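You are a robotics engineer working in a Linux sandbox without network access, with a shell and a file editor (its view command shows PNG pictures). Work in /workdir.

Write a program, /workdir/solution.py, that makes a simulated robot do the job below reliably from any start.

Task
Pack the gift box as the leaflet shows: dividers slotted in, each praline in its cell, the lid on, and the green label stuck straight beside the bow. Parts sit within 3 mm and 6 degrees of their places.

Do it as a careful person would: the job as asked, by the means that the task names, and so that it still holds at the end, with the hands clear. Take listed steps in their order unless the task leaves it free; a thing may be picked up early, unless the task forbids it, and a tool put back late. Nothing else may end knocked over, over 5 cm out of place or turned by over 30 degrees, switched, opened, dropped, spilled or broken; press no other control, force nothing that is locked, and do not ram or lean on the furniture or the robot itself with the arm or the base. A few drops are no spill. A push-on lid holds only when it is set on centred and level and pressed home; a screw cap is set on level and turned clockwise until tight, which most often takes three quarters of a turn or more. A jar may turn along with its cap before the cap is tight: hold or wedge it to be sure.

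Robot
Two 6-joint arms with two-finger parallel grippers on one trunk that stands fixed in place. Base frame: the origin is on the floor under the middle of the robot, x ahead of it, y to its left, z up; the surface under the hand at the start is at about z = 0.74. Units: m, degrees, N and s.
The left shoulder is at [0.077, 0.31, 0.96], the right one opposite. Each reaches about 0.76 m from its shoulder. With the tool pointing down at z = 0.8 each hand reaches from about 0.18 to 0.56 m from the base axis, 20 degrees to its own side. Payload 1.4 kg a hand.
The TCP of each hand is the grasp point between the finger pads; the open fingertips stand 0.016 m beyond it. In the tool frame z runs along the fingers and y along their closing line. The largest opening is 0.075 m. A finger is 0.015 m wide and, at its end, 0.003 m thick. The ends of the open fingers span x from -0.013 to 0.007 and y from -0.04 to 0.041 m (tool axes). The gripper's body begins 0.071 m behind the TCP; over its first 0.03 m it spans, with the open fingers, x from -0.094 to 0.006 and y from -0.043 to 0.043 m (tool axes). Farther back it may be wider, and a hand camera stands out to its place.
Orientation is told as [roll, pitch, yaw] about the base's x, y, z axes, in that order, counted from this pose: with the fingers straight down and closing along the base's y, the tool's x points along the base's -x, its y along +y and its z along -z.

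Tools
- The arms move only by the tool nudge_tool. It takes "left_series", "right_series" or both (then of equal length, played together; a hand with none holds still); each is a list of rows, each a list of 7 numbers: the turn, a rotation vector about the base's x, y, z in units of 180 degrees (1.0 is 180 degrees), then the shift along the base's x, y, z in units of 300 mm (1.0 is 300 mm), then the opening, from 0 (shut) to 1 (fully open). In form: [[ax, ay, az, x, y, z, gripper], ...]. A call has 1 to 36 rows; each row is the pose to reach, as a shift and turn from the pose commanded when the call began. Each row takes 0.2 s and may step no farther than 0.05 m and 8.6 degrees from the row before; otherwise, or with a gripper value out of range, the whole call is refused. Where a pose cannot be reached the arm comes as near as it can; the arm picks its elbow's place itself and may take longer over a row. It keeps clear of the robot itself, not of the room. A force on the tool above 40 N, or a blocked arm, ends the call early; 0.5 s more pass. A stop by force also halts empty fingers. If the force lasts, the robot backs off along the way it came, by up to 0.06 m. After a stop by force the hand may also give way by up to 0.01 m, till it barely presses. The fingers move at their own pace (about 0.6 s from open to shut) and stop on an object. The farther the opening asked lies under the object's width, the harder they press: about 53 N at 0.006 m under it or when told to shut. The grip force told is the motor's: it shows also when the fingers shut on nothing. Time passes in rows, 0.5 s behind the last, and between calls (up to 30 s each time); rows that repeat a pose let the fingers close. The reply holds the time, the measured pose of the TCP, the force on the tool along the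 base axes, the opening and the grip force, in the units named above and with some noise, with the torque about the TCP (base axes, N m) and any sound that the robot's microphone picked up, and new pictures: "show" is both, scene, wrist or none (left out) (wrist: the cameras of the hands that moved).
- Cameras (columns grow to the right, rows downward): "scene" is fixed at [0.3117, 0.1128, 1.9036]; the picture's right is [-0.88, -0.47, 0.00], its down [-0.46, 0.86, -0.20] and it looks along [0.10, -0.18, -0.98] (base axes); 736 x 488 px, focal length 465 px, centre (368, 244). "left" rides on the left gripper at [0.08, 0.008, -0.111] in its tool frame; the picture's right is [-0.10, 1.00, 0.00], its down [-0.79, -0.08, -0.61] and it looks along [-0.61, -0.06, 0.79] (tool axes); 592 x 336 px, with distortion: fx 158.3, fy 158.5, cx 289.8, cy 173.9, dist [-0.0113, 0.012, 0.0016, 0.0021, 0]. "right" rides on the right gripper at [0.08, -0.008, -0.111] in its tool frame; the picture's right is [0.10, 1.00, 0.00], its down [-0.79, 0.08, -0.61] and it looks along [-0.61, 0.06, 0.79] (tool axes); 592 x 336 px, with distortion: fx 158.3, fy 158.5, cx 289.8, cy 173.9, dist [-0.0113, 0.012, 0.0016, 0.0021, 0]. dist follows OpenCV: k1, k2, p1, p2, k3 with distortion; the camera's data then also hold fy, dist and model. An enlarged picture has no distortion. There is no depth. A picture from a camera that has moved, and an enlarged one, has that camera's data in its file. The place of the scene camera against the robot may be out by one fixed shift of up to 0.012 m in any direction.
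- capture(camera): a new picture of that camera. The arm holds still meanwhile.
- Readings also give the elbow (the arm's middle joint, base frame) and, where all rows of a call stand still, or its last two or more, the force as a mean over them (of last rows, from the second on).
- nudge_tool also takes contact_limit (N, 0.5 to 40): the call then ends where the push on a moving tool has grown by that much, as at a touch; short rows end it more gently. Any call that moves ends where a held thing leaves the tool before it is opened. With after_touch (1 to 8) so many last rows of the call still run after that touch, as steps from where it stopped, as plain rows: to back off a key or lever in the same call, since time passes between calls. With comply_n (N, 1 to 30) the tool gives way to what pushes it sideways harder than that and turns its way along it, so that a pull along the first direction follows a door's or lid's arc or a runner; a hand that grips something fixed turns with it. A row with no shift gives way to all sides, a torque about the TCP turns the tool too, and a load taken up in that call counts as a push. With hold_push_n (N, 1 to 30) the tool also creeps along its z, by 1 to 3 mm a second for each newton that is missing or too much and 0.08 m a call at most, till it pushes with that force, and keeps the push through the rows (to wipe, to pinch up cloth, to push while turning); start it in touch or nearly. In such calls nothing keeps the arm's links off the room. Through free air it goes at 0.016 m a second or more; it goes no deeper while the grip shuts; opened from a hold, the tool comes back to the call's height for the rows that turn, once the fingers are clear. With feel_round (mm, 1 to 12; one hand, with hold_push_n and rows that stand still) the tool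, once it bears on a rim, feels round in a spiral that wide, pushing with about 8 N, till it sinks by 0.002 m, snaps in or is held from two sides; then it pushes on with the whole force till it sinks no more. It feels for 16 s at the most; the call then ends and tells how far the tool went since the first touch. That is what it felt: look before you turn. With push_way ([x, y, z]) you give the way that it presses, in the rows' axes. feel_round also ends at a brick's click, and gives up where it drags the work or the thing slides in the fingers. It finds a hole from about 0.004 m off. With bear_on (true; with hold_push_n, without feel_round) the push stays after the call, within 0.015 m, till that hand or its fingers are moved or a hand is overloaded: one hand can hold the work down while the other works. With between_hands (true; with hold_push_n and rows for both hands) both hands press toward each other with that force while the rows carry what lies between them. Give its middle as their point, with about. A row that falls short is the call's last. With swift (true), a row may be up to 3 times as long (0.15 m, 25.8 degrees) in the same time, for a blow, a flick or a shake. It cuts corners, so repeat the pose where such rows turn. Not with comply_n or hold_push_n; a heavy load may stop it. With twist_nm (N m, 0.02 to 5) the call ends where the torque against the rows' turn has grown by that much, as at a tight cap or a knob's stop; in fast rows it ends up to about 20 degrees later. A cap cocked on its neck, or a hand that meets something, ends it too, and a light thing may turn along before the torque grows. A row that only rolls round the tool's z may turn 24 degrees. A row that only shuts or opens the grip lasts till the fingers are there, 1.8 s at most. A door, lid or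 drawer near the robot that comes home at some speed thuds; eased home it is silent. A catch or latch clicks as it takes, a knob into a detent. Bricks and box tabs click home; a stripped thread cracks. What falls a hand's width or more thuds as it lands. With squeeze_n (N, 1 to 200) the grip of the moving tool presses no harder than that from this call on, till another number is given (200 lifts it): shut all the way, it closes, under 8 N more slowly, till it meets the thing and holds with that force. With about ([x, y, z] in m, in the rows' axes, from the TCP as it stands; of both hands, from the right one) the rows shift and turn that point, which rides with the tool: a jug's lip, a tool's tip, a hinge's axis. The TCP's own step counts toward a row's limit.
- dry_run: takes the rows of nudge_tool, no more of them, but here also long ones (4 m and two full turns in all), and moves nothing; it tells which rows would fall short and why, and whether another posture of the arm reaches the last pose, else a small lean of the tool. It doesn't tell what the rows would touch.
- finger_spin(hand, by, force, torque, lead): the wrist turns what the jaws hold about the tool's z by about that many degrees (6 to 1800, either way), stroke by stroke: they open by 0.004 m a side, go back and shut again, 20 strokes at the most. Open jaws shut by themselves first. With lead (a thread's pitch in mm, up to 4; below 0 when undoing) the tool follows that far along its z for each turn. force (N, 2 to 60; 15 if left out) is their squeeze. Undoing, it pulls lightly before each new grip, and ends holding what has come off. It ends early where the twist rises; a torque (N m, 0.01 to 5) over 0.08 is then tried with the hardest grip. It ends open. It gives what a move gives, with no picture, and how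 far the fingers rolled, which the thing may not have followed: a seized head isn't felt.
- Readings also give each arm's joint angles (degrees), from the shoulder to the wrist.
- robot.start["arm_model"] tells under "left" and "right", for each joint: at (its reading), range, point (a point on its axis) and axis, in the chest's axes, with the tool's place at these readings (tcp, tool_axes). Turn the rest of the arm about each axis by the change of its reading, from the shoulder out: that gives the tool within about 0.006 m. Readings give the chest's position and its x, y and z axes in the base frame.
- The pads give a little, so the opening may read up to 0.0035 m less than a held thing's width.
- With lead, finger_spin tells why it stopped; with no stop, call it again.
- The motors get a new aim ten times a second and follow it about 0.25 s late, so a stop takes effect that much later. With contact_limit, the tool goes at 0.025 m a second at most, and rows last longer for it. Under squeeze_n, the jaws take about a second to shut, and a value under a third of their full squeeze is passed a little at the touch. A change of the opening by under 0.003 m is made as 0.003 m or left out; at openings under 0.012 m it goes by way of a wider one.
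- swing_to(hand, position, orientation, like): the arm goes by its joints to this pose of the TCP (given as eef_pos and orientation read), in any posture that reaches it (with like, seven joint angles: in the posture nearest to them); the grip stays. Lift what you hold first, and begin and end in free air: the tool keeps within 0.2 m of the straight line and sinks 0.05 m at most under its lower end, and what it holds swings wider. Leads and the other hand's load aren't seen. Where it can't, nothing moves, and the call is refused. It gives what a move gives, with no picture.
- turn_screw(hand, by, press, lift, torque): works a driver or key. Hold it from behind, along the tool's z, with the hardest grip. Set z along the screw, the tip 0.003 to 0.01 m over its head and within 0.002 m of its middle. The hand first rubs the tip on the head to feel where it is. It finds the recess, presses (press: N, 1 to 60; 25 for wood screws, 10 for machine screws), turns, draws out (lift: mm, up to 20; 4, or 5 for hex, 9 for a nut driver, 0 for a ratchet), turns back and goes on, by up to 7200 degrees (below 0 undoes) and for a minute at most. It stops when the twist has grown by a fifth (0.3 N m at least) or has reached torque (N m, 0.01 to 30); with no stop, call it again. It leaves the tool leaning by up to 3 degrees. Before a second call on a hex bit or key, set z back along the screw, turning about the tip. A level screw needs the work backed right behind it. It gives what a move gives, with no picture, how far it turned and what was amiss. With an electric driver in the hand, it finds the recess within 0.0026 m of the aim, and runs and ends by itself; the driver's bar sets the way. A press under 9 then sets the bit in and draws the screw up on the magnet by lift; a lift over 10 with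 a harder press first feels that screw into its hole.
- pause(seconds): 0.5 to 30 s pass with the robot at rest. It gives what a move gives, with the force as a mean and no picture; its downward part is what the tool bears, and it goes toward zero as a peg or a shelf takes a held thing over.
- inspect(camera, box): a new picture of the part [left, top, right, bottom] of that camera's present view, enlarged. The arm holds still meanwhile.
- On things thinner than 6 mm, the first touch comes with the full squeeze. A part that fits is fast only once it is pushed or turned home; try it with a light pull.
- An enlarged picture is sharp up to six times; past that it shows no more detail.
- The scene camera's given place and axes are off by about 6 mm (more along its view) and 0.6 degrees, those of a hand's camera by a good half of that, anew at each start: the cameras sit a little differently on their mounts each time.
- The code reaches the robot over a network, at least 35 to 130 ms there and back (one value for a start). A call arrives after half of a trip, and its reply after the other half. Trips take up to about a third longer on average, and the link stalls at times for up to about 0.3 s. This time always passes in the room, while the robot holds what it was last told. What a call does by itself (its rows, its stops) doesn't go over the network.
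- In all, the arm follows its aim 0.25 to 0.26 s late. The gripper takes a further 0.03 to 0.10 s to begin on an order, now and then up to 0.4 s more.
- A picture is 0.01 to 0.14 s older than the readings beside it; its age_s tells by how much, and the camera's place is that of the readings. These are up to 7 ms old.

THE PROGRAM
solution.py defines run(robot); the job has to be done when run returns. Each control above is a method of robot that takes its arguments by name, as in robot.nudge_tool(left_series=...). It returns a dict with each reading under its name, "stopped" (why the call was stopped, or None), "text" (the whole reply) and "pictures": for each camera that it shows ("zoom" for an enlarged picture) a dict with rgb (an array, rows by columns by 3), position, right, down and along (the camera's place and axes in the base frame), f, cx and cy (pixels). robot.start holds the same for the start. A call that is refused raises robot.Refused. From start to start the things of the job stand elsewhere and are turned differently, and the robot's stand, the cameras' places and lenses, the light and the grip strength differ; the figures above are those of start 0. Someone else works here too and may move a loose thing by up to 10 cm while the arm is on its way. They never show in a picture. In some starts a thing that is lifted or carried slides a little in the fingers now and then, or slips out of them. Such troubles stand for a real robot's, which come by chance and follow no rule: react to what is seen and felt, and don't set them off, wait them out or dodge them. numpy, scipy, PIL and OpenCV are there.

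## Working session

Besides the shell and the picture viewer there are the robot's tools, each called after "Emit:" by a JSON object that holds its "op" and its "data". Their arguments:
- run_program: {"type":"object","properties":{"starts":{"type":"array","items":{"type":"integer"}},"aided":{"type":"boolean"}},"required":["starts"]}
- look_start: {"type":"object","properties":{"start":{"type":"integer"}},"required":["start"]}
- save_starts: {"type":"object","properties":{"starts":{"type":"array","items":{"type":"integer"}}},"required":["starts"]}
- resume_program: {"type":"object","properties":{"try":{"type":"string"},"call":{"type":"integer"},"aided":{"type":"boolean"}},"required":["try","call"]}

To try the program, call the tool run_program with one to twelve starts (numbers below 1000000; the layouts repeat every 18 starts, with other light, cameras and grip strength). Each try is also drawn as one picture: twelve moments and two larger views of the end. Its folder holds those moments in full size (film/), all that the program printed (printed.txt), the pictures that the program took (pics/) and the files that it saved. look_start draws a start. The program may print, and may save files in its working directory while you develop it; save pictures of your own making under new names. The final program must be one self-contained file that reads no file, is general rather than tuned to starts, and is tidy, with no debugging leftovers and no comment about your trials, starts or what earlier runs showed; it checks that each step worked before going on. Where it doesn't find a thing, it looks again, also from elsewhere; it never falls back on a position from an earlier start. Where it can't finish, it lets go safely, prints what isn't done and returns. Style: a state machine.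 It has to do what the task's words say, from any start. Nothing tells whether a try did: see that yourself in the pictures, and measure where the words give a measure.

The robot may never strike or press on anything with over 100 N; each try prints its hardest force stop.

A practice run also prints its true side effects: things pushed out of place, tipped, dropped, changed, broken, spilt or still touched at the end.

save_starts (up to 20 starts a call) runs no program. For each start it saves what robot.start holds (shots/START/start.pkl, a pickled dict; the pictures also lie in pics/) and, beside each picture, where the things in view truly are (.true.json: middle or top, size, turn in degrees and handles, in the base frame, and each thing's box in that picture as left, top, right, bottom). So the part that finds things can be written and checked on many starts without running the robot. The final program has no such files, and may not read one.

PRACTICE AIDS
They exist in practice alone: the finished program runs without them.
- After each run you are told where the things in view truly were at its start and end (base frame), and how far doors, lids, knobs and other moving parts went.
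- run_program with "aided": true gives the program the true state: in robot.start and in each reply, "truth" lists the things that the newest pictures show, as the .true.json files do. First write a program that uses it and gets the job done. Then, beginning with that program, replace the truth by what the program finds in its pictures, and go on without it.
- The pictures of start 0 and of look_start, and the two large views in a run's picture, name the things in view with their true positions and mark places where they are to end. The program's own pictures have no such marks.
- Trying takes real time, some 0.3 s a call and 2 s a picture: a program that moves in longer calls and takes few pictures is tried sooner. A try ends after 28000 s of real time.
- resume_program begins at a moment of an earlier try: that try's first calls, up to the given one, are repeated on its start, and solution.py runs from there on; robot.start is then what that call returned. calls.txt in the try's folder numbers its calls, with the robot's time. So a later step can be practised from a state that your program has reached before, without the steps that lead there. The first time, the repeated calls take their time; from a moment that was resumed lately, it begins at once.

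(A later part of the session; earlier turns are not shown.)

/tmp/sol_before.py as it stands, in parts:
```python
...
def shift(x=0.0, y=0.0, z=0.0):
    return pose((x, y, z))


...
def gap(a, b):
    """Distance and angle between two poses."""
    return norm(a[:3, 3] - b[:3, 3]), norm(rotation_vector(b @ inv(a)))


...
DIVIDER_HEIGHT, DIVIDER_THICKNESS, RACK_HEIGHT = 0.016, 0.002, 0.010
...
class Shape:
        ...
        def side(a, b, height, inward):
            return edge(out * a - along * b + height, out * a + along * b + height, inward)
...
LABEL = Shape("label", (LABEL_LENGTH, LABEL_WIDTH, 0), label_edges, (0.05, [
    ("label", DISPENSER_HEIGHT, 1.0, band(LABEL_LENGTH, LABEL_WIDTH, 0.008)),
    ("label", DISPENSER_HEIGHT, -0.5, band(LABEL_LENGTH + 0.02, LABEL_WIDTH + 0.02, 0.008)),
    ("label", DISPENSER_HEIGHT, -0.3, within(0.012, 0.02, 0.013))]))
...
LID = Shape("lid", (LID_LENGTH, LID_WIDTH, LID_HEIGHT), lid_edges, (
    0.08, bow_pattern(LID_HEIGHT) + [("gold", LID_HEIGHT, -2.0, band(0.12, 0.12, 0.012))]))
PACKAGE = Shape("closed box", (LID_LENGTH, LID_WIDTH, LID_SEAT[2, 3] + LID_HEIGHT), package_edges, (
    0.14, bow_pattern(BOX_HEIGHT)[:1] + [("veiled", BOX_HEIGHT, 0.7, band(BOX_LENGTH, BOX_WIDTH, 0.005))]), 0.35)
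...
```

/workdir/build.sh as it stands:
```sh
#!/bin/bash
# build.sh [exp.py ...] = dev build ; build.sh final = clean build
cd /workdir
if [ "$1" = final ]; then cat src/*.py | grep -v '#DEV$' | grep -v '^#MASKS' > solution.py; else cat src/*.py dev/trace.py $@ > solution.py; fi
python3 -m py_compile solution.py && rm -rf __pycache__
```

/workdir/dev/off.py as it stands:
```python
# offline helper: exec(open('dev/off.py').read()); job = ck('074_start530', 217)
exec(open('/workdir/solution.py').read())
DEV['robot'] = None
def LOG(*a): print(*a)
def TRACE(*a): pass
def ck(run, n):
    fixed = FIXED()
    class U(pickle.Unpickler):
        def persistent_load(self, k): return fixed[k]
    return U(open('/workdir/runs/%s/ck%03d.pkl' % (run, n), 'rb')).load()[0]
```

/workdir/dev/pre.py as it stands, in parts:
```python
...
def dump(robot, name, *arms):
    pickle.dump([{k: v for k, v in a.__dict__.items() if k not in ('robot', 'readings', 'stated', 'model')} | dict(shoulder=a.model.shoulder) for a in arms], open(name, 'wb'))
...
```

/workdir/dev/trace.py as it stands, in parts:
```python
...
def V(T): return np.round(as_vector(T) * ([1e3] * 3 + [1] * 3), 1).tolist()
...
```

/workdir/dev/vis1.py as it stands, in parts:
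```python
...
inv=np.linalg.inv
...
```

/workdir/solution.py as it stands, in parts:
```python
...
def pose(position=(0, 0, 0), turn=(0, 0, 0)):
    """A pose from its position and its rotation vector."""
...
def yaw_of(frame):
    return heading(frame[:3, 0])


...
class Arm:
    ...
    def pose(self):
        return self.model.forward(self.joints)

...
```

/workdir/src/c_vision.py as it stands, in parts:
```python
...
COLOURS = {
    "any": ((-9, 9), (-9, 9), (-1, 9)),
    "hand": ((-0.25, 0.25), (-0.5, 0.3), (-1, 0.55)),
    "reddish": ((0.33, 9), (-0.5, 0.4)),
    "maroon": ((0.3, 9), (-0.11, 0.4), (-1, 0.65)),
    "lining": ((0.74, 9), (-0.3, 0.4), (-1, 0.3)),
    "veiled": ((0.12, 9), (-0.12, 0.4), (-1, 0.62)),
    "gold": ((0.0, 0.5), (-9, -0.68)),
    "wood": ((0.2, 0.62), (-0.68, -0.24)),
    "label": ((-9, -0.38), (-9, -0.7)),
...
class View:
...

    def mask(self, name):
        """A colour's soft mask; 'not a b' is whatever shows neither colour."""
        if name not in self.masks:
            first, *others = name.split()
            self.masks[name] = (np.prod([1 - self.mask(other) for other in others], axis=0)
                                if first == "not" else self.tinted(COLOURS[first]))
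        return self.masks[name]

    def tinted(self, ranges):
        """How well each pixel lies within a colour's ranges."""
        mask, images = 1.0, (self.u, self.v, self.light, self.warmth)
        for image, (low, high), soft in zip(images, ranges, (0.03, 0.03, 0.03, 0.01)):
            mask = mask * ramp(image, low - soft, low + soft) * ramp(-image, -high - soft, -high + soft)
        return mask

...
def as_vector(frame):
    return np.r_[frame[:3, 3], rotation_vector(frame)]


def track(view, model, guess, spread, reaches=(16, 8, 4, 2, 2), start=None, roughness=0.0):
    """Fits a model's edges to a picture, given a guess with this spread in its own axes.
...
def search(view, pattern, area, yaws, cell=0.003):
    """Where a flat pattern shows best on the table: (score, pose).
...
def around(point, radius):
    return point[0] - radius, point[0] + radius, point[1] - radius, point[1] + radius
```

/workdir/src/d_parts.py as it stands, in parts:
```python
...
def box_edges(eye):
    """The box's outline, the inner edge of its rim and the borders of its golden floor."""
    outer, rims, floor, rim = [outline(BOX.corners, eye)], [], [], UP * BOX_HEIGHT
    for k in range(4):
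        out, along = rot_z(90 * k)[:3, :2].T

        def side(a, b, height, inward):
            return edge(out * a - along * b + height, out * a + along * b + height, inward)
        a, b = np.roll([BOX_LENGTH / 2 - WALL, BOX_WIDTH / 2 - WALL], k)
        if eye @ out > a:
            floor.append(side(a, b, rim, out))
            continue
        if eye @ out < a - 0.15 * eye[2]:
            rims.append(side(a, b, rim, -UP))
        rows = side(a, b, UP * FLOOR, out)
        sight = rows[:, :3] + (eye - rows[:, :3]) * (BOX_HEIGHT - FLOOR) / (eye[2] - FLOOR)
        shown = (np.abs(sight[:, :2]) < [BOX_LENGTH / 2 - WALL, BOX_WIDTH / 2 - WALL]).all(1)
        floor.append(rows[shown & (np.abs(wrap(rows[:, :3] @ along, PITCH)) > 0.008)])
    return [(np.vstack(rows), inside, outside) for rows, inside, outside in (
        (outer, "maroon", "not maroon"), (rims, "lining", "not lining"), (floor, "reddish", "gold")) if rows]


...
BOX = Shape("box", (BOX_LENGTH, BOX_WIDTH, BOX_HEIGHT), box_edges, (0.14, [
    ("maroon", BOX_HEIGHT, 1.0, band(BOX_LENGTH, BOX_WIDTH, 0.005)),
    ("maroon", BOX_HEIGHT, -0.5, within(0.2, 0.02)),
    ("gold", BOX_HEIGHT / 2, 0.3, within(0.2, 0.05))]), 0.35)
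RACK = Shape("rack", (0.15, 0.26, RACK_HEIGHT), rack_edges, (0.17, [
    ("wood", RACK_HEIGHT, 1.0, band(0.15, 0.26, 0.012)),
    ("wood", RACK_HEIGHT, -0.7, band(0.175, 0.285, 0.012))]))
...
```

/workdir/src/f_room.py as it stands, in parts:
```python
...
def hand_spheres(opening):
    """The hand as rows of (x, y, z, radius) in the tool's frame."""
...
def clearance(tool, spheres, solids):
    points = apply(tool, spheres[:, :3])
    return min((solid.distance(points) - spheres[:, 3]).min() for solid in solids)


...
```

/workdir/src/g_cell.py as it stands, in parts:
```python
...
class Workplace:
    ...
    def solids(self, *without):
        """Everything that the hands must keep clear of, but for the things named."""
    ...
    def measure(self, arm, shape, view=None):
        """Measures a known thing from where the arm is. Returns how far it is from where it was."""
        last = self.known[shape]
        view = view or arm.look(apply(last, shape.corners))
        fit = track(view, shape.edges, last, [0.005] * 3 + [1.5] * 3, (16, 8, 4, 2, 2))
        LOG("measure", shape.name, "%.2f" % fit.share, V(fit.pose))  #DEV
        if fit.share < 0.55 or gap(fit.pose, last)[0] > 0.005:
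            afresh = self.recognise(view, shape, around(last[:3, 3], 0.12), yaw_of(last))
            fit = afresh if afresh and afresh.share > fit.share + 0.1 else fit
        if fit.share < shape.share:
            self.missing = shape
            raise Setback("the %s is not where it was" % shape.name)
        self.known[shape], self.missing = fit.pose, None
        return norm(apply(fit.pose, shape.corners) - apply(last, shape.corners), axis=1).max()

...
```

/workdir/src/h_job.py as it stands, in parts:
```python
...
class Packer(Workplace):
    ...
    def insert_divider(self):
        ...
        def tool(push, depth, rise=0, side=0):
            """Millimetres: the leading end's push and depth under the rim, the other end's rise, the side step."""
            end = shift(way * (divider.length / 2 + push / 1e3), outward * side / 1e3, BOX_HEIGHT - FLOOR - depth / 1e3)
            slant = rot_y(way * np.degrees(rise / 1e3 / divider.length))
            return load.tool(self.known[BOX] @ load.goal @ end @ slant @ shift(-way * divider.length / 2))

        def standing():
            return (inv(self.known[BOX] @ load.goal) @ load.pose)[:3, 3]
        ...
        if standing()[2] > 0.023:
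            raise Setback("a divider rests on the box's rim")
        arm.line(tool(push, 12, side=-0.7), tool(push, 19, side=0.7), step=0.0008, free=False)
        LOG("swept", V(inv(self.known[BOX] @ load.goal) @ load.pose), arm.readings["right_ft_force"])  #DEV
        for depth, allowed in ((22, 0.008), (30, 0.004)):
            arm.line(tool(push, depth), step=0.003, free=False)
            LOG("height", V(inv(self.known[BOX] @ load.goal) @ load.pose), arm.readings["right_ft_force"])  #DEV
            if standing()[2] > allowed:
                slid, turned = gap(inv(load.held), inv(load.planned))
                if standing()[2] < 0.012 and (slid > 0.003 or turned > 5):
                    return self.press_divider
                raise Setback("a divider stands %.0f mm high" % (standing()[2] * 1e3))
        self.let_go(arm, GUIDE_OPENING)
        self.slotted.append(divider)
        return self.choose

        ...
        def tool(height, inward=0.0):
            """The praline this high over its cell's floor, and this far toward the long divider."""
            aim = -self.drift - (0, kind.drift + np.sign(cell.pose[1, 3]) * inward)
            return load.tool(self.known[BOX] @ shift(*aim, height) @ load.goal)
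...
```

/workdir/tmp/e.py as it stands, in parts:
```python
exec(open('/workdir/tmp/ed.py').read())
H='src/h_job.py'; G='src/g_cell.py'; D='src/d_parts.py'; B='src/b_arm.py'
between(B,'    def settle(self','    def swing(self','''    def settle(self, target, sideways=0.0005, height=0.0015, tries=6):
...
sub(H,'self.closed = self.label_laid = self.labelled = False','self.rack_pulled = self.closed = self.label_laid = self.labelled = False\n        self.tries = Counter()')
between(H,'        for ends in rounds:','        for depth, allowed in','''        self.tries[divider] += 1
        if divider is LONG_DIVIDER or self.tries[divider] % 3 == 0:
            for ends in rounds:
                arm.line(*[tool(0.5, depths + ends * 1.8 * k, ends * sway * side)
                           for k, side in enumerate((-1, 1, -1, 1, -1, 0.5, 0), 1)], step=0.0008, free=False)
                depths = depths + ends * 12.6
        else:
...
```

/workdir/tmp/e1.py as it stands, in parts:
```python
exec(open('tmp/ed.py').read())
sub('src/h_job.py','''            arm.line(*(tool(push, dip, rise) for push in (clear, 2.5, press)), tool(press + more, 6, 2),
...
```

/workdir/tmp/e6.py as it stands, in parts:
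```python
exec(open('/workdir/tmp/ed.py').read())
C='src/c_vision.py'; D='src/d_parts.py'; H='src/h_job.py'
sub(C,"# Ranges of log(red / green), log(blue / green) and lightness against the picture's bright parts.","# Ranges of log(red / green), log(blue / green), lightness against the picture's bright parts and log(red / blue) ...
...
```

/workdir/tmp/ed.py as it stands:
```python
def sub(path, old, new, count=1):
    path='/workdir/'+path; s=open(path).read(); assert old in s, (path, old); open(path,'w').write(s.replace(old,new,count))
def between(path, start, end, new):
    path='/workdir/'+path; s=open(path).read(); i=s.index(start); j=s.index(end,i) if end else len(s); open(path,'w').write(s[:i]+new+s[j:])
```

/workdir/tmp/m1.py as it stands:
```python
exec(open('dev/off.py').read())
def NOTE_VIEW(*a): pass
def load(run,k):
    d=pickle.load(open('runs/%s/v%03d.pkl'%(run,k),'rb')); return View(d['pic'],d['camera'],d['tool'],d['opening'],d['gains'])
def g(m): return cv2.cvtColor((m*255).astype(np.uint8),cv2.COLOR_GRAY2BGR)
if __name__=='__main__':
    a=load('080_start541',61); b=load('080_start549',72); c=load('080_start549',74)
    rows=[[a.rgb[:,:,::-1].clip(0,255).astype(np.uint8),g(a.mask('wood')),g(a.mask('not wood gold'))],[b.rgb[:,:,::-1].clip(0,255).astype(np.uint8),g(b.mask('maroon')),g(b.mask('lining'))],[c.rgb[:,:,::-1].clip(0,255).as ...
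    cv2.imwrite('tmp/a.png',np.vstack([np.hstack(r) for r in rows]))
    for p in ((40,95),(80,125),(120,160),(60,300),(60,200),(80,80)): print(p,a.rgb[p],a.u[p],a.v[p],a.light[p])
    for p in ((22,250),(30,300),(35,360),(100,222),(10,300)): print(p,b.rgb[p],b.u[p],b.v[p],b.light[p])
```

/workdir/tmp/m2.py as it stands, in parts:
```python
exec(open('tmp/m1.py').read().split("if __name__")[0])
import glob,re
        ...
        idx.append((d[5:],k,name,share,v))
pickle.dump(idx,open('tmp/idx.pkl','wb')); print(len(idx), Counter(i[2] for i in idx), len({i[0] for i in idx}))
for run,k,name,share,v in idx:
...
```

View /workdir/tmp/a.png

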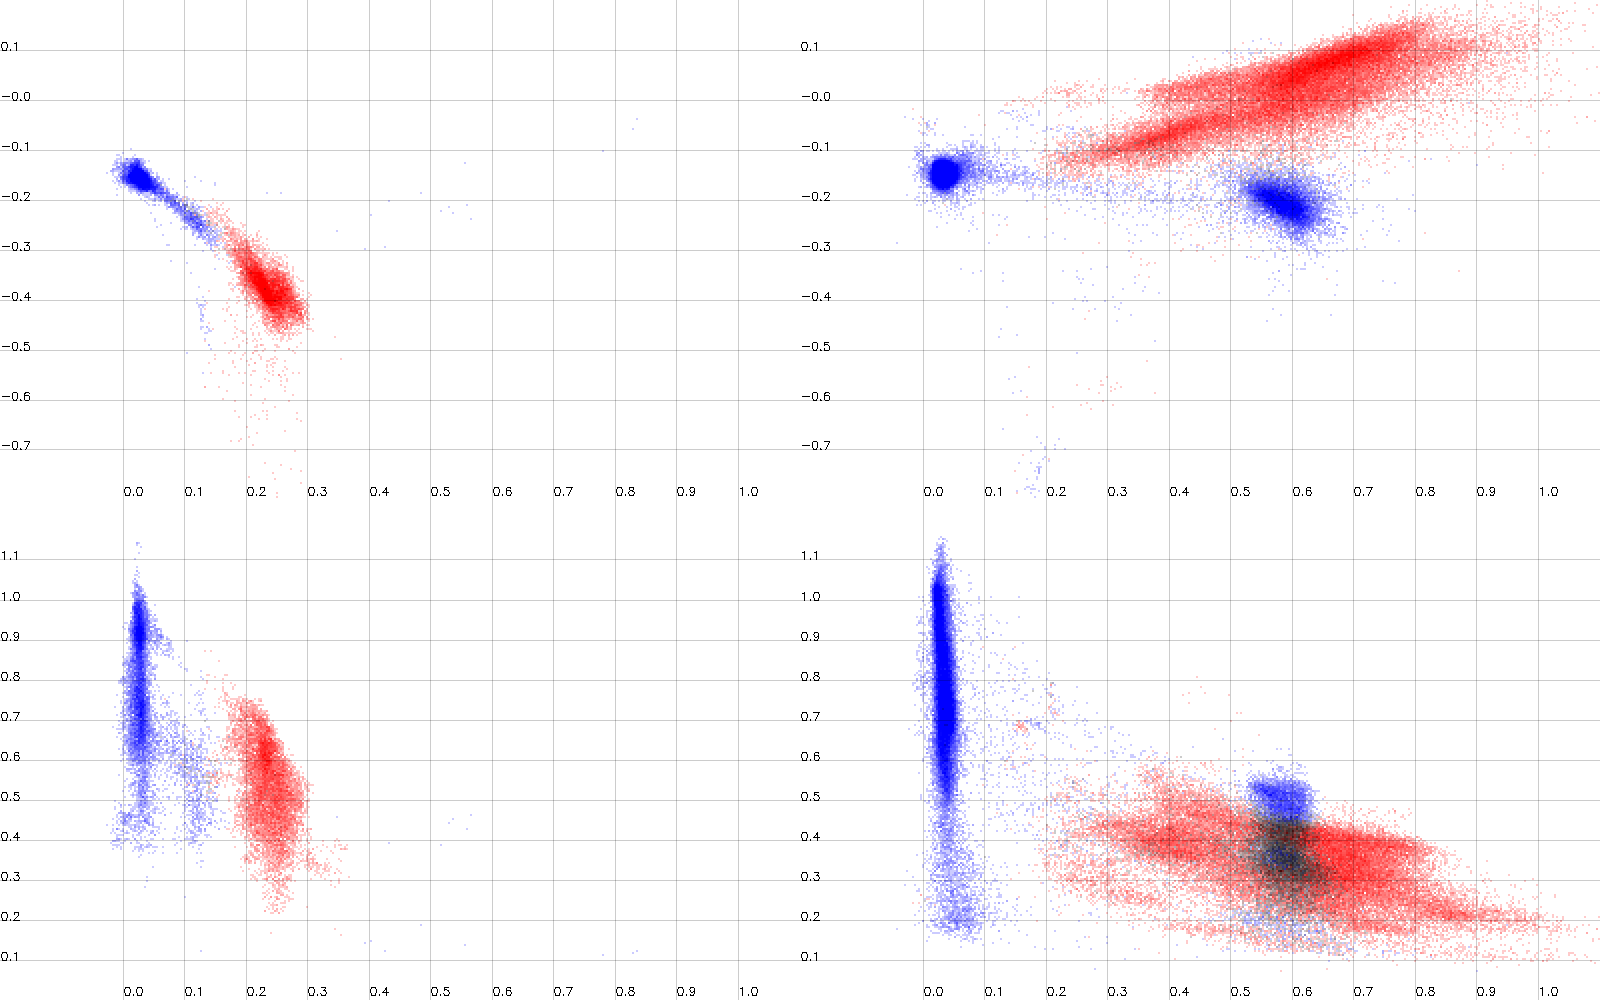

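```bash
cd /workdir; cp solution.py keep/dev_080.py; python - <<'E'
exec(open('tmp/ed.py').read())
sub('src/c_vision.py','''    "lining":''','''    "dull": ((0.17, 0.42), (-0.18, 0.4), (-1, 0.56)),
    "lining":''')
sub('src/c_vision.py','"wood": ((0.2, 0.62), (-0.68, -0.24)),','"wood": ((0.12, 0.62), (-0.68, -0.19)),')
between('src/c_vision.py','    def mask(self, name):','    def tinted','''    def mask(self, name):
        """A colour's soft mask; 'a b' is whatever shows either colour and 'not a b' whatever shows neither."""
        if name not in self.masks:
            first, _, others = name.partition(" ")
            self.masks[name] = (1 - self.mask(others) if first == "not" else self.tinted(COLOURS[first]) if not others
                                else np.minimum(self.mask(first) + self.mask(others), 1))
        return self.masks[name]

''')
sub('src/d_parts.py','''    return [(np.vstack(rows), inside, outside) for rows, inside, outside in (
        (outer, "maroon", "not maroon"), (rims, "lining", "not lining"), (floor, "reddish", "gold")) if rows]''','''    sides = (outer, "maroon dull", "not maroon dull"), (rims, "lining", "not lining"), (floor, "reddish", "gold")
    return [(np.vstack(rows), inside, outside) for rows, inside, outside in sides if rows]''')
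E
sed -n '/def mask/,/def tinted/p' src/c_vision.py; grep -n '"not [a-z]* [a-z]' src/*.py | cut -c1-160; ./build.sh
cat > tmp/m3.py <<'E'
import sys
src=open('tmp/m1.py').read().split("if __name__")[0]
exec(src.replace("exec(open('dev/off.py').read())","exec(open('dev/off.py').read().replace('/workdir/solution.py',sys.argv[1]))"))
idx=pickle.load(open('tmp/idx.pkl','rb')); rng=np.random.default_rng(0); res=[]
for run,k,name,share,v in idx:
    d=rng.normal(size=6)*[.003,.003,.001,.4,.4,.6]
    view=load(run,k); T=pose(np.array(v[:3])/1e3,v[3:]); shape=RACK if name=='rack' else BOX
    fit=track(view, shape.edges, T@pose(d[:3],d[3:]), [0.005] * 3 + [1.5] * 3, (16, 8, 4, 2, 2))
    score=search(view, shape.pattern, around(T[:3,3],.12), np.arange(-90, 90, 4) + yaw_of(T))[0] if name=='rack' else 0
    res.append((run,k,name,fit.share,as_vector(inv(T)@fit.pose)*([1e3]*3+[1]*3),score))
pickle.dump(res,open(sys.argv[2],'wb'))
E
(python tmp/m3.py keep/dev_080.py tmp/r0.pkl & python tmp/m3.py solution.py tmp/r1.pkl; wait)
cat > tmp/m4.py <<'E'
import pickle,numpy as np
np.set_printoptions(precision=2,suppress=True,linewidth=160)
a,b=(pickle.load(open('tmp/r%d.pkl'%i,'rb')) for i in (0,1))
for name in ('rack','box'):
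    A=[x for x in a if x[2]==name]; B=[x for x in b if x[2]==name]
    for X in (A,B): print(name,'share',np.percentile([x[3] for x in X],[0,1,5,25,50,95]),'score',np.percentile([x[5] for x in X],[0,5,50]),'dev',np.percentile([np.linalg.norm(x[4][:2]) for x in X],[50,90,99,100]))
    for x,y in zip(A,B):
        if np.linalg.norm((x[4]-y[4])[:3])>1.5 or y[3]<x[3]-.04: print(x[0],x[1],'%.2f %.2f'%(x[3],y[3]),x[4][:3],y[4][:3])
E
python tmp/m4.py | head -70
```

```text
    def mask(self, name):
        """A colour's soft mask; 'a b' is whatever shows either colour and 'not a b' whatever shows neither."""
        if name not in self.masks:
            first, _, others = name.partition(" ")
            self.masks[name] = (1 - self.mask(others) if first == "not" else self.tinted(COLOURS[first]) if not others
                                else np.minimum(self.mask(first) + self.mask(others), 1))
        return self.masks[name]

    def tinted(self, ranges):
src/d_parts.py:77:    sides = (outer, "maroon dull", "not maroon dull"), (rims, "lining", "not lining"), (floor, "reddish", "gold")
src/d_parts.py:82:    return [(outline(RACK.corners, eye), "wood", "not wood gold")]
rack share [0.41 0.42 0.43 0.8  0.87 0.99] score [0.23 0.27 0.61] dev [0.04 1.39 3.89 5.72]
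rack share [0.8  0.81 0.89 0.97 0.99 1.  ] score [0.46 0.49 0.67] dev [0.3  1.99 4.   5.59]
080_start539 88 0.87 0.99 [-0.05  0.02 -0.02] [-1.71  1.24  0.17]
080_start539 117 0.87 1.00 [-0.05 -0.16  0.11] [-1.31  1.56 -0.7 ]
080_start539 145 0.84 1.00 [0.01 0.01 0.04] [-1.51  0.55  0.57]
080_start541 85 0.42 0.93 [ 0.19 -2.37 -0.45] [-0.31  1.23 -0.  ]
080_start541 101 0.41 0.94 [ 0.22 -0.76 -0.18] [-0.11  2.28  0.33]
080_start541 109 0.43 0.96 [-0.1   1.38  0.49] [0.1  3.62 0.35]
080_start541 117 0.43 0.94 [-0.02  2.39  0.38] [0.16 3.92 0.62]
080_start541 133 0.42 0.95 [0.01 1.41 0.19] [-0.01  3.95  0.57]
080_start544 61 0.57 0.94 [0.06 1.39 0.71] [ 0.1   0.07 -0.19]
080_start544 93 0.86 1.00 [-0.04  0.01 -0.  ] [-1.57  1.19  0.12]
080_start544 118 0.83 1.00 [0.01 0.04 0.04] [-1.35  1.59 -0.74]
080_start544 141 0.84 1.00 [-0.   -0.05 -0.04] [-1.53  0.55  0.49]
080_start544 192 0.84 1.00 [ 0.08 -0.1  -0.26] [-1.28  0.15  1.06]
080_start545 82 0.84 1.00 [-0.02  0.02 -0.01] [-1.39  1.15  0.09]
080_start545 109 0.85 1.00 [ 0.04 -0.18  0.17] [-1.38  1.3  -0.6 ]
080_start545 137 0.86 1.00 [-0.24  0.51  0.05] [-1.74  0.63  0.57]
080_start549 99 0.88 1.00 [ 0.8  -0.56 -0.01] [-0.73  0.6   0.14]
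080_start615 87 0.82 1.00 [ 0.69 -0.65  0.05] [-0.7   0.57  0.11]
box share [0.41 0.45 0.57 0.66 0.73 0.92] score [0. 0. 0.] dev [0.05 0.12 5.13 6.93]
box share [0.41 0.51 0.58 0.66 0.74 0.93] score [0. 0. 0.] dev [0.05 0.24 4.99 6.75]
080_start542 54 0.70 0.68 [-1.    0.08 -0.09] [ 0.69 -0.25  0.27]
080_start542 56 0.62 0.72 [0.04 0.04 0.01] [ 5.8  -0.13  1.23]
080_start542 76 0.45 0.59 [-6.22  0.02 -0.05] [-0.22 -0.03  0.24]
080_start545 46 0.60 0.64 [-3.36  0.89 -1.87] [ 0.58 -0.57  1.04]
080_start546 47 0.62 0.59 [ 0.01  0.04 -0.12] [ 3.79 -0.46  1.17]
080_start549 72 0.65 0.56 [-0.02  0.04  0.01] [ 0.36  0.   -0.06]
080_start550 13 0.60 0.51 [-0.17  0.01  0.08] [-0.51  0.55  0.85]
080_start550 47 0.63 0.67 [-3.21  1.32 -2.64] [ 0.1  -0.11  0.18]
```

```bash
cd /workdir; cat src/f_room.py | head -120; sed -n 1,30p src/h_job.py; sed -n 215,222p src/h_job.py; cat dev/exp_div2.py
```

```text
# ---------------------------------------------------------------------------- keeping clear


@dataclass
class Solid:
    """An upright block with rounded vertical edges that stands on its frame's origin."""
    frame: np.ndarray
    size: tuple
    radius: float = 0.0

    def distance(self, points):
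        local = (points - self.frame[:3, 3]) @ self.frame[:3, :3]
        flat = np.abs(local[:, :2]) - np.array(self.size[:2]) / 2 + self.radius
        beside = norm(np.maximum(flat, 0), axis=1) + np.minimum(flat.max(1), 0) - self.radius
        above = local[:, 2] - self.size[2]
        return np.hypot(np.maximum(beside, 0), np.maximum(above, 0)) + np.minimum(np.maximum(beside, above), 0)


TABLE_TOP = Solid(shift(z=TABLE), (9, 9, 0))
ROBOT_BASE = Solid(shift(z=TABLE), (0.36, 0.85, 0.128))


@lru_cache(maxsize=None)
def hand_spheres(opening):
    """The hand as rows of (x, y, z, radius) in the tool's frame."""
    depths, backs, thicknesses = FINGER_SECTIONS[::-1].T
    rows = []
    for z in (FINGERTIP, 0.011, 0.006, 0.0, -0.008, -0.018, -0.03, -0.048, -0.068):
        back, thickness = np.interp(z, depths, backs), np.interp(z, depths, thicknesses)
        for x in np.linspace(0.006, back, 3 + int(-back / 0.012)):
            rows += [(x, side * (opening / 2 + y), z, 0) for side in (-1, 1) for y in (0, thickness)]
    rows += [(x, y, -0.086, 0.016) for x in (-0.08, -0.044, -0.008) for y in (-0.03, 0, 0.03)]
    rows += [(-0.044, 0, z, 0.04) for z in (-0.13, -0.17, -0.21)]
    rows += [(x, 0, -0.121, 0.008) for x in (0.02, 0.04, 0.06)] + [(0.088, 0, -0.121, 0.019)]
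    return np.array(rows)


def clearance(tool, spheres, solids):
    points = apply(tool, spheres[:, :3])
    return min((solid.distance(points) - spheres[:, 3]).min() for solid in solids)


def crowding(room, wanted):
    """What it costs to have less room than wanted; touching is out of the question."""
    return np.inf if room < 0.0005 else 4 * max(1 - room / wanted, 0) ** 2


def best_of(options, cost, slack=0.0):
    """The lowest total cost, to within the slack, and its choice.

    An option is (base cost, *choice), and cost(*choice) adds to it.
    """
    lowest, best = np.inf, None
    for base, *choice in sorted(options, key=lambda option: option[0]):
        if base + slack >= lowest:
            break
        total = base + cost(*choice)
        if total < lowest:
            lowest, best = total, choice
    return lowest, best


def cheapest(options, cost, what, slack=0.0):
    best = best_of(options, cost, slack)[1]
    if best is None:
        raise Setback("there is no way to " + what)
    return best[0] if len(best) == 1 else best


def box_walls(box):
    walls = [(shift(y=side * (BOX_WIDTH - WALL) / 2), (BOX_LENGTH, WALL, BOX_HEIGHT)) for side in (-1, 1)]
    walls += [(shift(x=side * (BOX_LENGTH - WALL) / 2), (WALL, BOX_WIDTH, BOX_HEIGHT)) for side in (-1, 1)]
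    return [Solid(box @ frame, size) for frame, size in walls]


def footprint(thing, frame=np.eye(4), step=0.02):
    """Points all over the underside of a thing, as spheres without a radius."""
    xs, ys = (np.linspace(-side / 2, side / 2, 2 + int(side / step)) for side in thing.size[:2])
    return np.pad(apply(frame, [(x, y, 0.002) for x in xs for y in ys]), ((0, 0), (0, 1)))


def plate_grip(along, depth, tilt, turn):
    """The tool on an upright plate that runs along x, with the fingers' lowest corner at this height."""
    lean = rot_z(turn) @ rot_y(-tilt) @ FINGERS_DOWN @ shift(z=-FINGERTIP)
    return shift(along, 0, depth + 0.006 * abs(np.sin(np.radians(tilt)))) @ lean


def label_grip(pitch, yaw):
    """The tool on the label's free end. Sloping fingers aim at the line where it bends, and so lie higher."""
    lean = rot_z(yaw) @ rot_y(pitch - 90) @ rot_z(90) @ FINGERS_DOWN @ shift(z=-FINGERTIP)
    slope = np.radians(pitch)
    return shift(0.012 + 0.006 * np.sin(slope) - LABEL_LENGTH / 2, 0, 0.007 * np.tan(slope)) @ lean


def round_grip(direction, tilt, height):
    """The tool round an upright axis, with the fingers' lowest corner at this height."""
    lean = rot_z(direction) @ rot_y(-tilt) @ FINGERS_DOWN @ shift(z=0.004 - FINGERTIP)
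    return shift(z=height - apply(lean, [(0.006, 0, FINGERTIP), (-0.005, 0, FINGERTIP)])[:, 2].min()) @ lean


def hook_grip(direction, tilt, roll, beyond):
    """The shut fingers, lying flat, with their tips this far beyond a praline's axis and just under its top."""
    return rot_z(direction) @ shift(beyond, 0, 0.016) @ rot_y(-tilt) @ rot_z(roll) @ FINGERS_DOWN @ shift(z=-FINGERTIP)


# ---------------------------------------------------------------------------- the job

WORK_POSE = (0.355, -0.16, 150)
SHOW_POINT, STAGE = (0.37, -0.15, 0.855), (0.31, 0.03)
WALL_OPENING, PLATE_OPENING, GUIDE_OPENING, PRALINE_OPENING, CELL_OPENING = 0.016, 0.02, 0.008, 0.044, 0.028
DIVIDER_GRIP, CELL_GRIP, PRALINE_SQUEEZE = 0.0085, 0.012, 3
LABEL_OPENING, DAB_OPENING, LABEL_SLOPE, GENTLE_SQUEEZE = 0.03, 0.022, 25, 6
# The fingers draw the label back by this much as they leave it.
LABEL_CREEP = 0.0009
# The height of the label's far edge if it did not bend, how far short of its place, and the error to stop at.
LABEL_STEPS = ((-0.002, 0.001, 0), (-0.006, 0.0012, 0), (-0.009, 0.0008, 0.0007),
               (-0.009, 0, 0.0007), (-0.009, 0, 0.001), (-0.009, 0, 0.0015), (-0.009, 0, 0.002))
EASY_REACH = 0.66
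ATTEMPTS = 10


def pinch(arm, thickness, what, force=200):
    """Shuts the fingers on a thing. The pads give, so the opening reads less than its thickness."""
    width = arm.close(force)
    LOG("pinch", width)  #DEV
    if not max(0.25 * thickness, thickness - 0.013) < width < 1.02 * thickness + 0.001:
        raise Setback("the fingers missed the " + what)


def lookout(arm, praline, grip):
    """The pose above a grip from which a praline is measured. The camera must not see it too flat."""
    return raised(grounded(praline.pose) @ grip, max(0.03, 0.09 - (grip @ arm.mount)[2, 3]))

        return self.choose

    # ------------------------------------------------------------------------ dividers

    def divider_grip(self, divider, rack):
        """The best way to move a divider: (cost, (grip, its place in the box's frame))."""
        arm, box, solids = self.right, self.known[BOX], self.solids(divider)
        spots = (-PITCH / 2, PITCH / 2) if divider is LONG_DIVIDER else (-0.016, -0.012, 0.012, 0.016)
def survey_far(self): return None
Packer.survey_far = survey_far
import inspect as _i
_src = open('/workdir/src/h_job.py').read()
_s = _src[_src.index("    def insert_divider"):_src.index("    def press_divider")]
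_lines = open('/workdir/dev/variants.txt').read().split('\n'); open('/workdir/dev/variants.txt', 'w').write('\n'.join(_lines[1:]))
_s = _s.replace("(6.5, 3, -4, 3)", _lines[0])
_s = _s.replace("            arm.line(*(tool(step, dip, rise) for step in (clear, 2.5, push)), tool(push, 6, 2), step=0.002, free=False)\n",
"""            for step in (clear, push):
                arm.line(tool(step, dip, rise), step=0.002, free=False); self.measure(arm, BOX)
                P = inv(self.known[BOX] @ load.goal) @ load.pose
                LOG("dipped", V(P), "ends", apply(P, [(way * divider.length / 2, 0, 0), (-way * divider.length / 2, 0, 0)])[:, 2] * 1e3, arm.readings["right_ft_force"], arm.stated.inverse(arm.command) - arm.joints + arm.offsets)
            arm.line(tool(push, 6, 2), step=0.002, free=False)
""")
exec("class _X:\n" + _s); Packer.insert_divider = _X.insert_divider
```

```bash
cd /workdir; sed -n 30,215p src/h_job.py
```

```text
def seat_of(praline):
    """The cell in which a praline in the box's frame stands upright, if there is one."""
    for cell in CELLS:
        off = praline.pose[:3, 3] - cell.pose[:3, 3]
        if np.abs(off[:2]).max() < 0.007 and off[2] < 0.008 and tilt_of(praline.lean) < 25:
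            return cell
    return None


def cell_grips(height):
    """The grips that fit into a cell, each with its cost."""
    return [(abs(tilt - 15) / 20, round_grip(direction, tilt, height))
            for direction, tilt in product((-90, 90), (5, 10, 15, 20, 25))]


def righting(held):
    """How to set down a praline that is held like this: (cost, the hand's tilt).

    One that cannot be brought near enough to upright is first laid on its side.
    """
    tilts = np.arange(-35, 51)
    uprights = -held[::2, 2] @ [np.sin(np.radians(tilts)), np.cos(np.radians(tilts))]
    leans = np.degrees(np.arccos(np.clip(uprights, -1, 1)))
    costs = np.where(leans < STEADY_LEAN, leans / 20, 3 + np.abs(leans - 90) / 20) + np.abs(tilts - 15) / 400
    return costs.min() + 2 * abs(held[1, 2]), tilts[costs.argmin()]


class Packer(Workplace):
    """The states of the job. Each does one step, checks it and returns the next state."""

    def __init__(self, robot):
        super().__init__(robot)
        self.box_place = self.rack_home = self.label_place = self.lost = None
        self.rack_pulled = self.closed = self.label_laid = self.labelled = False
        self.unchecked, self.attempt, self.failed, self.tries = [], [], [], Counter()
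        self.drift = np.zeros(2)

    def undone(self):
        """The steps of the leaflet that are still to do."""
        steps = [("slot in a divider", divider in self.slotted) for divider in DIVIDERS]
        steps += [("pack a %s praline" % cell.kind.name, cell in self.packed) for cell in CELLS]
        steps += [("put the lid on", self.closed), ("stick the label on", self.labelled)]
        return [step for step, done in steps if not done]

    def start(self):
        for arm in (self.left, self.right):
            arm.swing(resting_pose(arm))
        self.parked = {"left", "right"}
        return self.choose

    def choose(self):
        """Goes on with what a hand holds, or else with the first thing that is not done."""
        self.attempt = []
        if self.missing and not (self.load and self.load.thing is self.missing):
            return self.look_again
        if self.load:
            if isinstance(self.load.thing, Praline):
                return self.stage_praline if self.load.goal is None else self.place_praline
            return {BOX: self.set_box, LID: self.set_lid, **dict.fromkeys(DIVIDERS, self.show_divider),
                    LABEL: self.leave_label if self.label_laid else self.aim_label}[self.load.thing]
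        for wanted, state in ((not self.right.calibrated, self.calibrate_right),
                              (LID not in self.known and not self.closed, self.survey_near),
                              (self.unchecked, self.check_praline),
                              (self.lost, self.search_praline),
                              (PACKAGE in self.known and not self.closed, self.check_lid),
                              (self.box_astray(), self.take_box),
                              (not self.left.calibrated, self.calibrate_left),
                              (len(self.slotted) < len(DIVIDERS), self.take_divider),
                              (LABEL not in self.known and not self.closed, self.survey_far),
                              (len(self.packed) < len(CELLS), self.take_praline),
                              (not self.closed, self.take_lid),
                              (not self.labelled, self.press_label if self.label_laid else self.take_label)):
            if wanted:
                return state
        return self.finish

    def recover(self):
        """Lifts the hands off the work after a setback, but for one that would tear at the lid by the label."""
        self.failed += self.attempt
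        for arm in (self.right, self.left):
            if arm.name not in self.parked and not (self.label_laid and self.load and self.load.arm is arm):
                arm.send([arm.command] * 4)
                if self.load and self.load.arm is arm and not self.load.present:
                    self.note_loss()
                if arm.grip == 0 and not (self.load and self.load.arm is arm):
                    arm.open_to(arm.opening + 0.004)
                arm.line(raised(arm.pose, np.clip(0.83 - arm.pose[2, 3], 0.005, 0.05)), step=0.006, free=False)
            arm.anchor()
        return self.choose

    def note_loss(self):
        """Notes where to look for what has slipped out of the fingers. It may have moved packed pralines."""
        thing, frame, self.load = self.load.thing, self.load.pose, None
        if thing in (BOX, LID):
            self.unchecked += self.packed
            self.known[thing], self.missing = at((*frame[:2, 3], TABLE), level(frame)), thing
        elif isinstance(thing, Praline):
            self.lost = thing, frame[:3, 3]

    def look_again(self):
        self.find(self.missing)
        return self.choose

    def finish(self):
        """Sets down what a hand still holds, clears the hands away and tells what is not done."""
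        if self.load:
            load, spot = self.load, self.free_spot(self.load)
            self.travel(load.arm, load.tool(raised(spot, 0.02)))
            load.arm.line(load.tool(spot), step=0.004, free=False)
            self.let_go(load.arm, load.width + 0.012)
        for arm in (self.right, self.left):
            self.park(arm)

    def free_spot(self, load):
        """A place on the table with room for what a hand holds."""
        solids, arm, height = self.solids(load.thing), load.arm, TABLE + DISPENSER_HEIGHT * (load.thing is LABEL)
        frames = [(np.hypot(x - load.pose[0, 3], y - load.pose[1, 3]), at((x, y, height), level(load.pose)))
                  for x, y in product(np.arange(0.25, 0.6, 0.04), np.arange(-0.4, 0.45, 0.04))]
        return cheapest(frames, lambda frame: self.cost(arm, load.tool(raised(frame, 0.01)), PLATE_OPENING, solids[1:])
                        + crowding(clearance(frame, footprint(load.thing), solids[1:]), 0.02), "set the part down")

    # ------------------------------------------------------------------------ getting ready

    def calibrate_right(self):
        self.calibrate(self.right)
        return self.choose

    def calibrate_left(self):
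        self.calibrate(self.left)
        return self.choose

    def survey_near(self):
        self.rack_home = self.find(RACK)
        for point in ((0.3, -0.03), (0.46, 0.0)):
            self.note_pralines(self.overview(self.right, point))
        self.find(LID)
        return self.choose

    def survey_far(self):
        self.find(LABEL)
        for point in LOOKOUTS[Praline][:4]:
            self.note_pralines(self.overview(self.left, point))
        LOG([(p.kind.name[0], V(p.pose)[:2]) for p in self.loose])  #DEV
        return self.choose

    def box_astray(self):
        """Whether the open box is still to be brought to its working place, or has left it."""
        if self.box_place is None or BOX not in self.known:
            return not self.closed
        distance, angle = gap(self.known[BOX], self.box_place)
        return distance > 0.035 or angle > 12

    def take_box(self):
        """Takes the box by a wall to carry it to a free place that suits both arms."""
        arm, box, solids = self.right, self.known[BOX], self.solids(BOX)
        x, y, yaw = WORK_POSE
        places = [(norm([dx / 0.04, dy / 0.05, turn / 20]) ** 2, pose((x + dx, y + dy, TABLE), UP * (yaw + turn)))
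                  for dx in np.arange(-0.015, 0.05, 0.015) for dy in np.arange(-0.06, 0.1, 0.015)
                  for turn in range(-10, 31, 10)]
        obstacles, nearest_cell = self.solids(BOX, *self.packed)[1:], CELLS[5].pose @ round_grip(-90, 15, CELL_GRIP)
        place = cheapest(places, lambda frame: 3 * crowding(clearance(frame, footprint(BOX), obstacles), 0.05)
                         + self.cell_cost(frame @ nearest_cell), "find room for the box")
        spots, depth, flips = ((0,), 0.007, (0,)) if self.slotted else ((-PITCH / 2, PITCH / 2), 0.012, (0, 180))
        walls = [shift(y=side * (BOX_WIDTH - WALL) / 2) for side in (-1, 1)]
        grips = [(tilt / 60, wall @ plate_grip(along, BOX_HEIGHT - depth, tilt, turn), place @ rot_z(flip))
                 for wall, along, tilt, turn, flip in product(walls, spots, range(0, 41, 10), (0, 180), flips)]
        grip, goal = cheapest(grips, lambda grip, goal: sum(self.cost(arm, frame @ grip, WALL_OPENING, solids, 0.004)
                                                            for frame in (box, goal)), "take the box")
        self.approach(arm, BOX, grip, WALL_OPENING)
        pinch(arm, WALL, "box")
        self.load, self.box_place = Load(arm, BOX, inv(grip), goal), place
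        return self.set_box

    def set_box(self):
        arm, load = self.right, self.load
        self.travel(arm, load.tool(raised(load.goal, 0.012)), 0.79)
        self.known[BOX] = load.pose
        self.measure(arm, BOX)
        arm.line(load.goal @ inv(self.known[BOX]) @ arm.pose, step=0.004, free=False)
        self.known[BOX] = self.box_place
        self.let_go(arm, WALL_OPENING)
        self.unchecked += self.packed
        self.measure(arm, BOX)
        return self.choose
```

```bash
cd /workdir; sed -n '/^def run/,$p' src/h_job.py; cat > tmp/m5.py <<'E'
import sys
exec(open('tmp/m1.py').read().split("if __name__")[0])
idx=pickle.load(open('tmp/idx.pkl','rb')); res=[]; t0=time.time()
part=int(sys.argv[1])
for run,k,name,share,v in idx[part::2]:
    if name!='box': continue
    view=load(run,k); T=pose(np.array(v[:3])/1e3,v[3:]); row=[]
    for dx in (-.012,-.006,0,.006,.012):
        fit=track(view, BOX.edges, T@shift(dx), [0.005] * 3 + [1.5] * 3, (16, 8, 4, 2, 2))
        row.append((as_vector(inv(T)@fit.pose)[0]*1e3,fit.hits,fit.share,np.sqrt(fit.covariance[0,0])*1e3))
    res.append((run,k,np.array(row)))
pickle.dump(res,open('tmp/r5_%d.pkl'%part,'wb')); print(time.time()-t0,len(res))
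E
(python tmp/m5.py 0 & python tmp/m5.py 1; wait); python - <<'E'
import pickle,numpy as np
np.set_printoptions(precision=1,suppress=True,linewidth=200)
r=sorted(pickle.load(open('/workdir/tmp/r5_0.pkl','rb'))+pickle.load(open('/workdir/tmp/r5_1.pkl','rb')),key=lambda x:x[:2])
n=0;m=0
for run,k,a in r:
    b=a[1:4]
    if np.ptp(b[:,0])>1.5:
        n+=1
        if k>58:
            m+=1
            if m<60: print(run[-7:],k,b[:,0],b[:,1].astype(int),b[:,3])
print(n,m,len(r))
E
```

```text
def run(robot):
    robot = WATCH(robot)  #DEV
    job = Packer(robot)
    state, setbacks = job.start, Counter()
    job, state = RESUME(robot, job, state)  #DEV
    while state:
        CHECKPOINT(robot, job, state)  #DEV
        try:
            state = state()
        except (Setback, robot.Refused, np.linalg.LinAlgError) as trouble:
            LOG("SETBACK", trouble)  #DEV
            stage = len(job.undone())
            setbacks[stage] += 1
            if setbacks[stage] == ATTEMPTS:
                print("Giving up:", trouble)
            if setbacks[stage] < ATTEMPTS:
                state = job.recover
            else:
                state = job.finish if setbacks[stage] < ATTEMPTS + 2 else None
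    undone = [step if count == 1 else "%s (%d times)" % (step, count) for step, count in Counter(job.undone()).items()]
    print("Not done: " + ", ".join(undone) if undone else "The gift box is packed.")
42.57102727890015 318
43.97778010368347 330
tart530 219 [-0.  -0.   2.8] [456 459 401] [0.1 0.1 0.2]
tart530 225 [-0.  -0.   2.8] [471 472 410] [0.1 0.1 0.2]
tart539 76 [-6.  0.  6.] [276 273 259] [5. 5. 5.]
tart539 80 [-6.  0.  6.] [248 263 257] [5. 5. 5.]
tart540 75 [-6. -0.  6.] [241 247 242] [5. 5. 5.]
tart540 82 [-6. -0.  6.] [228 230 220] [5. 5. 5.]
tart542 78 [-6.  0.  6.] [260 260 242] [5.  0.3 5. ]
tart542 83 [-5.4  0.   6. ] [208 238 214] [0.3 0.1 5. ]
tart544 76 [-5.8  0.   6. ] [272 333 267] [0.3 0.1 5. ]
tart544 83 [-5.9 -0.   6. ] [236 311 238] [0.3 0.1 5. ]
tart545 71 [-0. -0.  6.] [317 317 244] [0.1 0.1 5. ]
tart545 74 [0. 0. 6.] [292 292 220] [0.1 0.1 5. ]
tart546 71 [-0. -0.  6.] [310 310 248] [0.1 0.1 5. ]
tart546 73 [-6.  0.  6.] [205 214 207] [5. 5. 5.]
tart546 78 [-6. -0.  6.] [205 215 213] [5. 5. 5.]
tart547 92 [0. 0. 6.] [354 355 279] [0.1 0.1 5. ]
tart547 94 [-6. -0.  6.] [243 244 232] [5. 5. 5.]
tart547 97 [-6.  0.  6.] [245 242 230] [5. 5. 5.]
tart547 106 [-5.9  0.3  3.8] [261 268 240] [5.  1.4 1.6]
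tart547 112 [-1.7  0.1  1.3] [272 273 274] [1.7 1.4 1.5]
tart547 116 [-6.   0.5  2.7] [313 319 309] [5.  1.4 1.3]
tart548 74 [-4.1  0.   6. ] [241 260 229] [0.3 0.1 5. ]
tart548 78 [-3.4  0.5  5.3] [184 192 269] [0.2 0.2 0. ]
tart549 72 [-2.8  6.   6. ] [221 322 323] [0.8 0.1 0.1]
tart549 74 [-5.6  0.   6. ] [275 285 257] [0.3 0.1 5. ]
tart549 80 [-7.3 -0.   6. ] [245 303 234] [0.3 0.1 5. ]
tart550 71 [-6.  0.  6.] [231 274 226] [5.  0.1 5. ]
tart550 75 [-6.  0.  6.] [220 284 221] [5.  0.1 5. ]
tart615 72 [0. 0. 6.] [277 278 223] [0.1 0.1 5. ]
tart615 77 [0.1 0.1 6. ] [255 255 185] [0.1 0.1 5. ]
61 30 648
```

```bash
cd /workdir; grep -n "self.tries" src/*.py; python - <<'E'
exec(open('tmp/ed.py').read())
sub('src/h_job.py','''                slid, turned = gap(inv(load.held), inv(load.planned))
                if standing()[2] < 0.012 and (slid > 0.003 or turned > 5):
                    return self.press_divider
''','''                self.tries[divider] += 1
                room = clearance(tool(push, 26), hand_spheres(DIVIDER_THICKNESS), self.solids(divider))
                LOG("room", room)  #DEV
                if standing()[2] < 0.012 and room < 0.002 and self.tries[divider] > 1:
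                    return self.press_divider
''')
sub('src/g_cell.py','''        fit = track(view, shape.edges, last, [0.005] * 3 + [1.5] * 3, (16, 8, 4, 2, 2))
        LOG("measure", shape.name, "%.2f" % fit.share, V(fit.pose))  #DEV
''','''        # An end shows as several lines side by side, so the fit also begins a little to either side.
        fits = [track(view, shape.edges, last @ shift(x), [0.005] * 3 + [1.5] * 3) for x in (0, -0.006, 0.006)]
        fit = max(fits, key=lambda fit: fit.hits * (1.15 if fit is fits[0] else 1))
        LOG("measure", shape.name, "%.2f" % fit.share, V(fit.pose), "" if fit is fits[0] else "SHIFTED %s" % [f.hits for f in fits])  #DEV
''')
E
./build.sh; cat > tmp/m6.py <<'E'
exec(open('tmp/m1.py').read().split("if __name__")[0])
import glob,re
rooms=[]
for d in sorted(glob.glob('runs/074_start*')+glob.glob('runs/080_start*')):
    for l in open(d+'/log.txt'):
        m=re.match(r'\[(\d+)\] STATE insert_divider',l)
        if m and os.path.exists(d+'/ck%03d.pkl'%int(m[1])):
            j=ck(d[5:],int(m[1])); L=j.load
            rooms.append((round(clearance(L.tool(j.known[BOX]@L.goal),hand_spheres(.002),j.solids(L.thing))*1e3,1),d[-3:],m[1],V(inv(L.held)@L.planned)))
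rooms.sort(); print(len(rooms),np.percentile([r[0] for r in rooms],[5,25,50,75])); [print(r) for r in rooms[:8]]
n=0
for d in sorted(glob.glob('runs/080_start*')):
    for l in open(d+'/log.txt'):
        m=re.match(r'\[(\d+)\] measure (lid|label|package|[a-z ]+?) ([0-9.]+) (\[.*\])',l)
        if m and m[2] not in('box','rack') and os.path.exists(d+'/v%03d.pkl'%int(m[1])):
            shape=[s for s in (LID,PACKAGE,LABEL) if s.name==m[2]][0]; v=eval(m[4]); T=pose(np.array(v[:3])/1e3,v[3:]); view=load(d[5:],int(m[1])); n+=1
            fits = [track(view, shape.edges, T @ shift(x), [0.005] * 3 + [1.5] * 3) for x in (0, -0.006, 0.006)]
            fit = max(fits, key=lambda fit: fit.hits * (1.15 if fit is fits[0] else 1))
            if fit is not fits[0] or gap(fit.pose,T)[0]>.001: print(d[-3:],m[1],m[2],[f.hits for f in fits],V(inv(T)@fit.pose))
print(n)
E
python tmp/m6.py
```

```text
src/h_job.py:66:        self.unchecked, self.attempt, self.failed, self.tries = [], [], [], Counter()
src/h_job.py:660:        if norm(off[:2, 3]) > min(0.0019 + 0.0003 * self.tries[cell], 0.0028) or abs(turn) > 4:
src/h_job.py:683:        self.tries[cell] += 1
src/h_job.py:684:        if self.tries[cell] > 4:
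src/h_job.py:685:            self.tries[cell] = 3
147 [2.23 3.4  4.   5.1 ]
(np.float64(1.2), '528', '199', [0.4, 0.0, -3.8, 0.0, -0.7, 0.0])
(np.float64(1.6), '535', '182', [-0.3, 0.0, -4.1, 0.0, 0.1, 0.0])
(np.float64(1.7), '540', '128', [-3.4, 0.0, -2.9, 0.0, 0.7, 0.0])
(np.float64(1.8), '540', '206', [0.1, 0.0, -3.0, 0.0, -0.4, 0.0])
(np.float64(1.9), '538', '210', [1.1, 0.0, -2.4, 0.0, -1.1, 0.0])
(np.float64(1.9), '546', '202', [0.6, 0.0, -2.7, 0.0, -1.2, 0.0])
(np.float64(2.0), '550', '189', [-3.1, 0.0, -2.5, 0.0, 0.6, 0.0])
(np.float64(2.2), '537', '96', [-2.0, 0.0, -3.7, 0.0, 0.8, 0.0])
120
```

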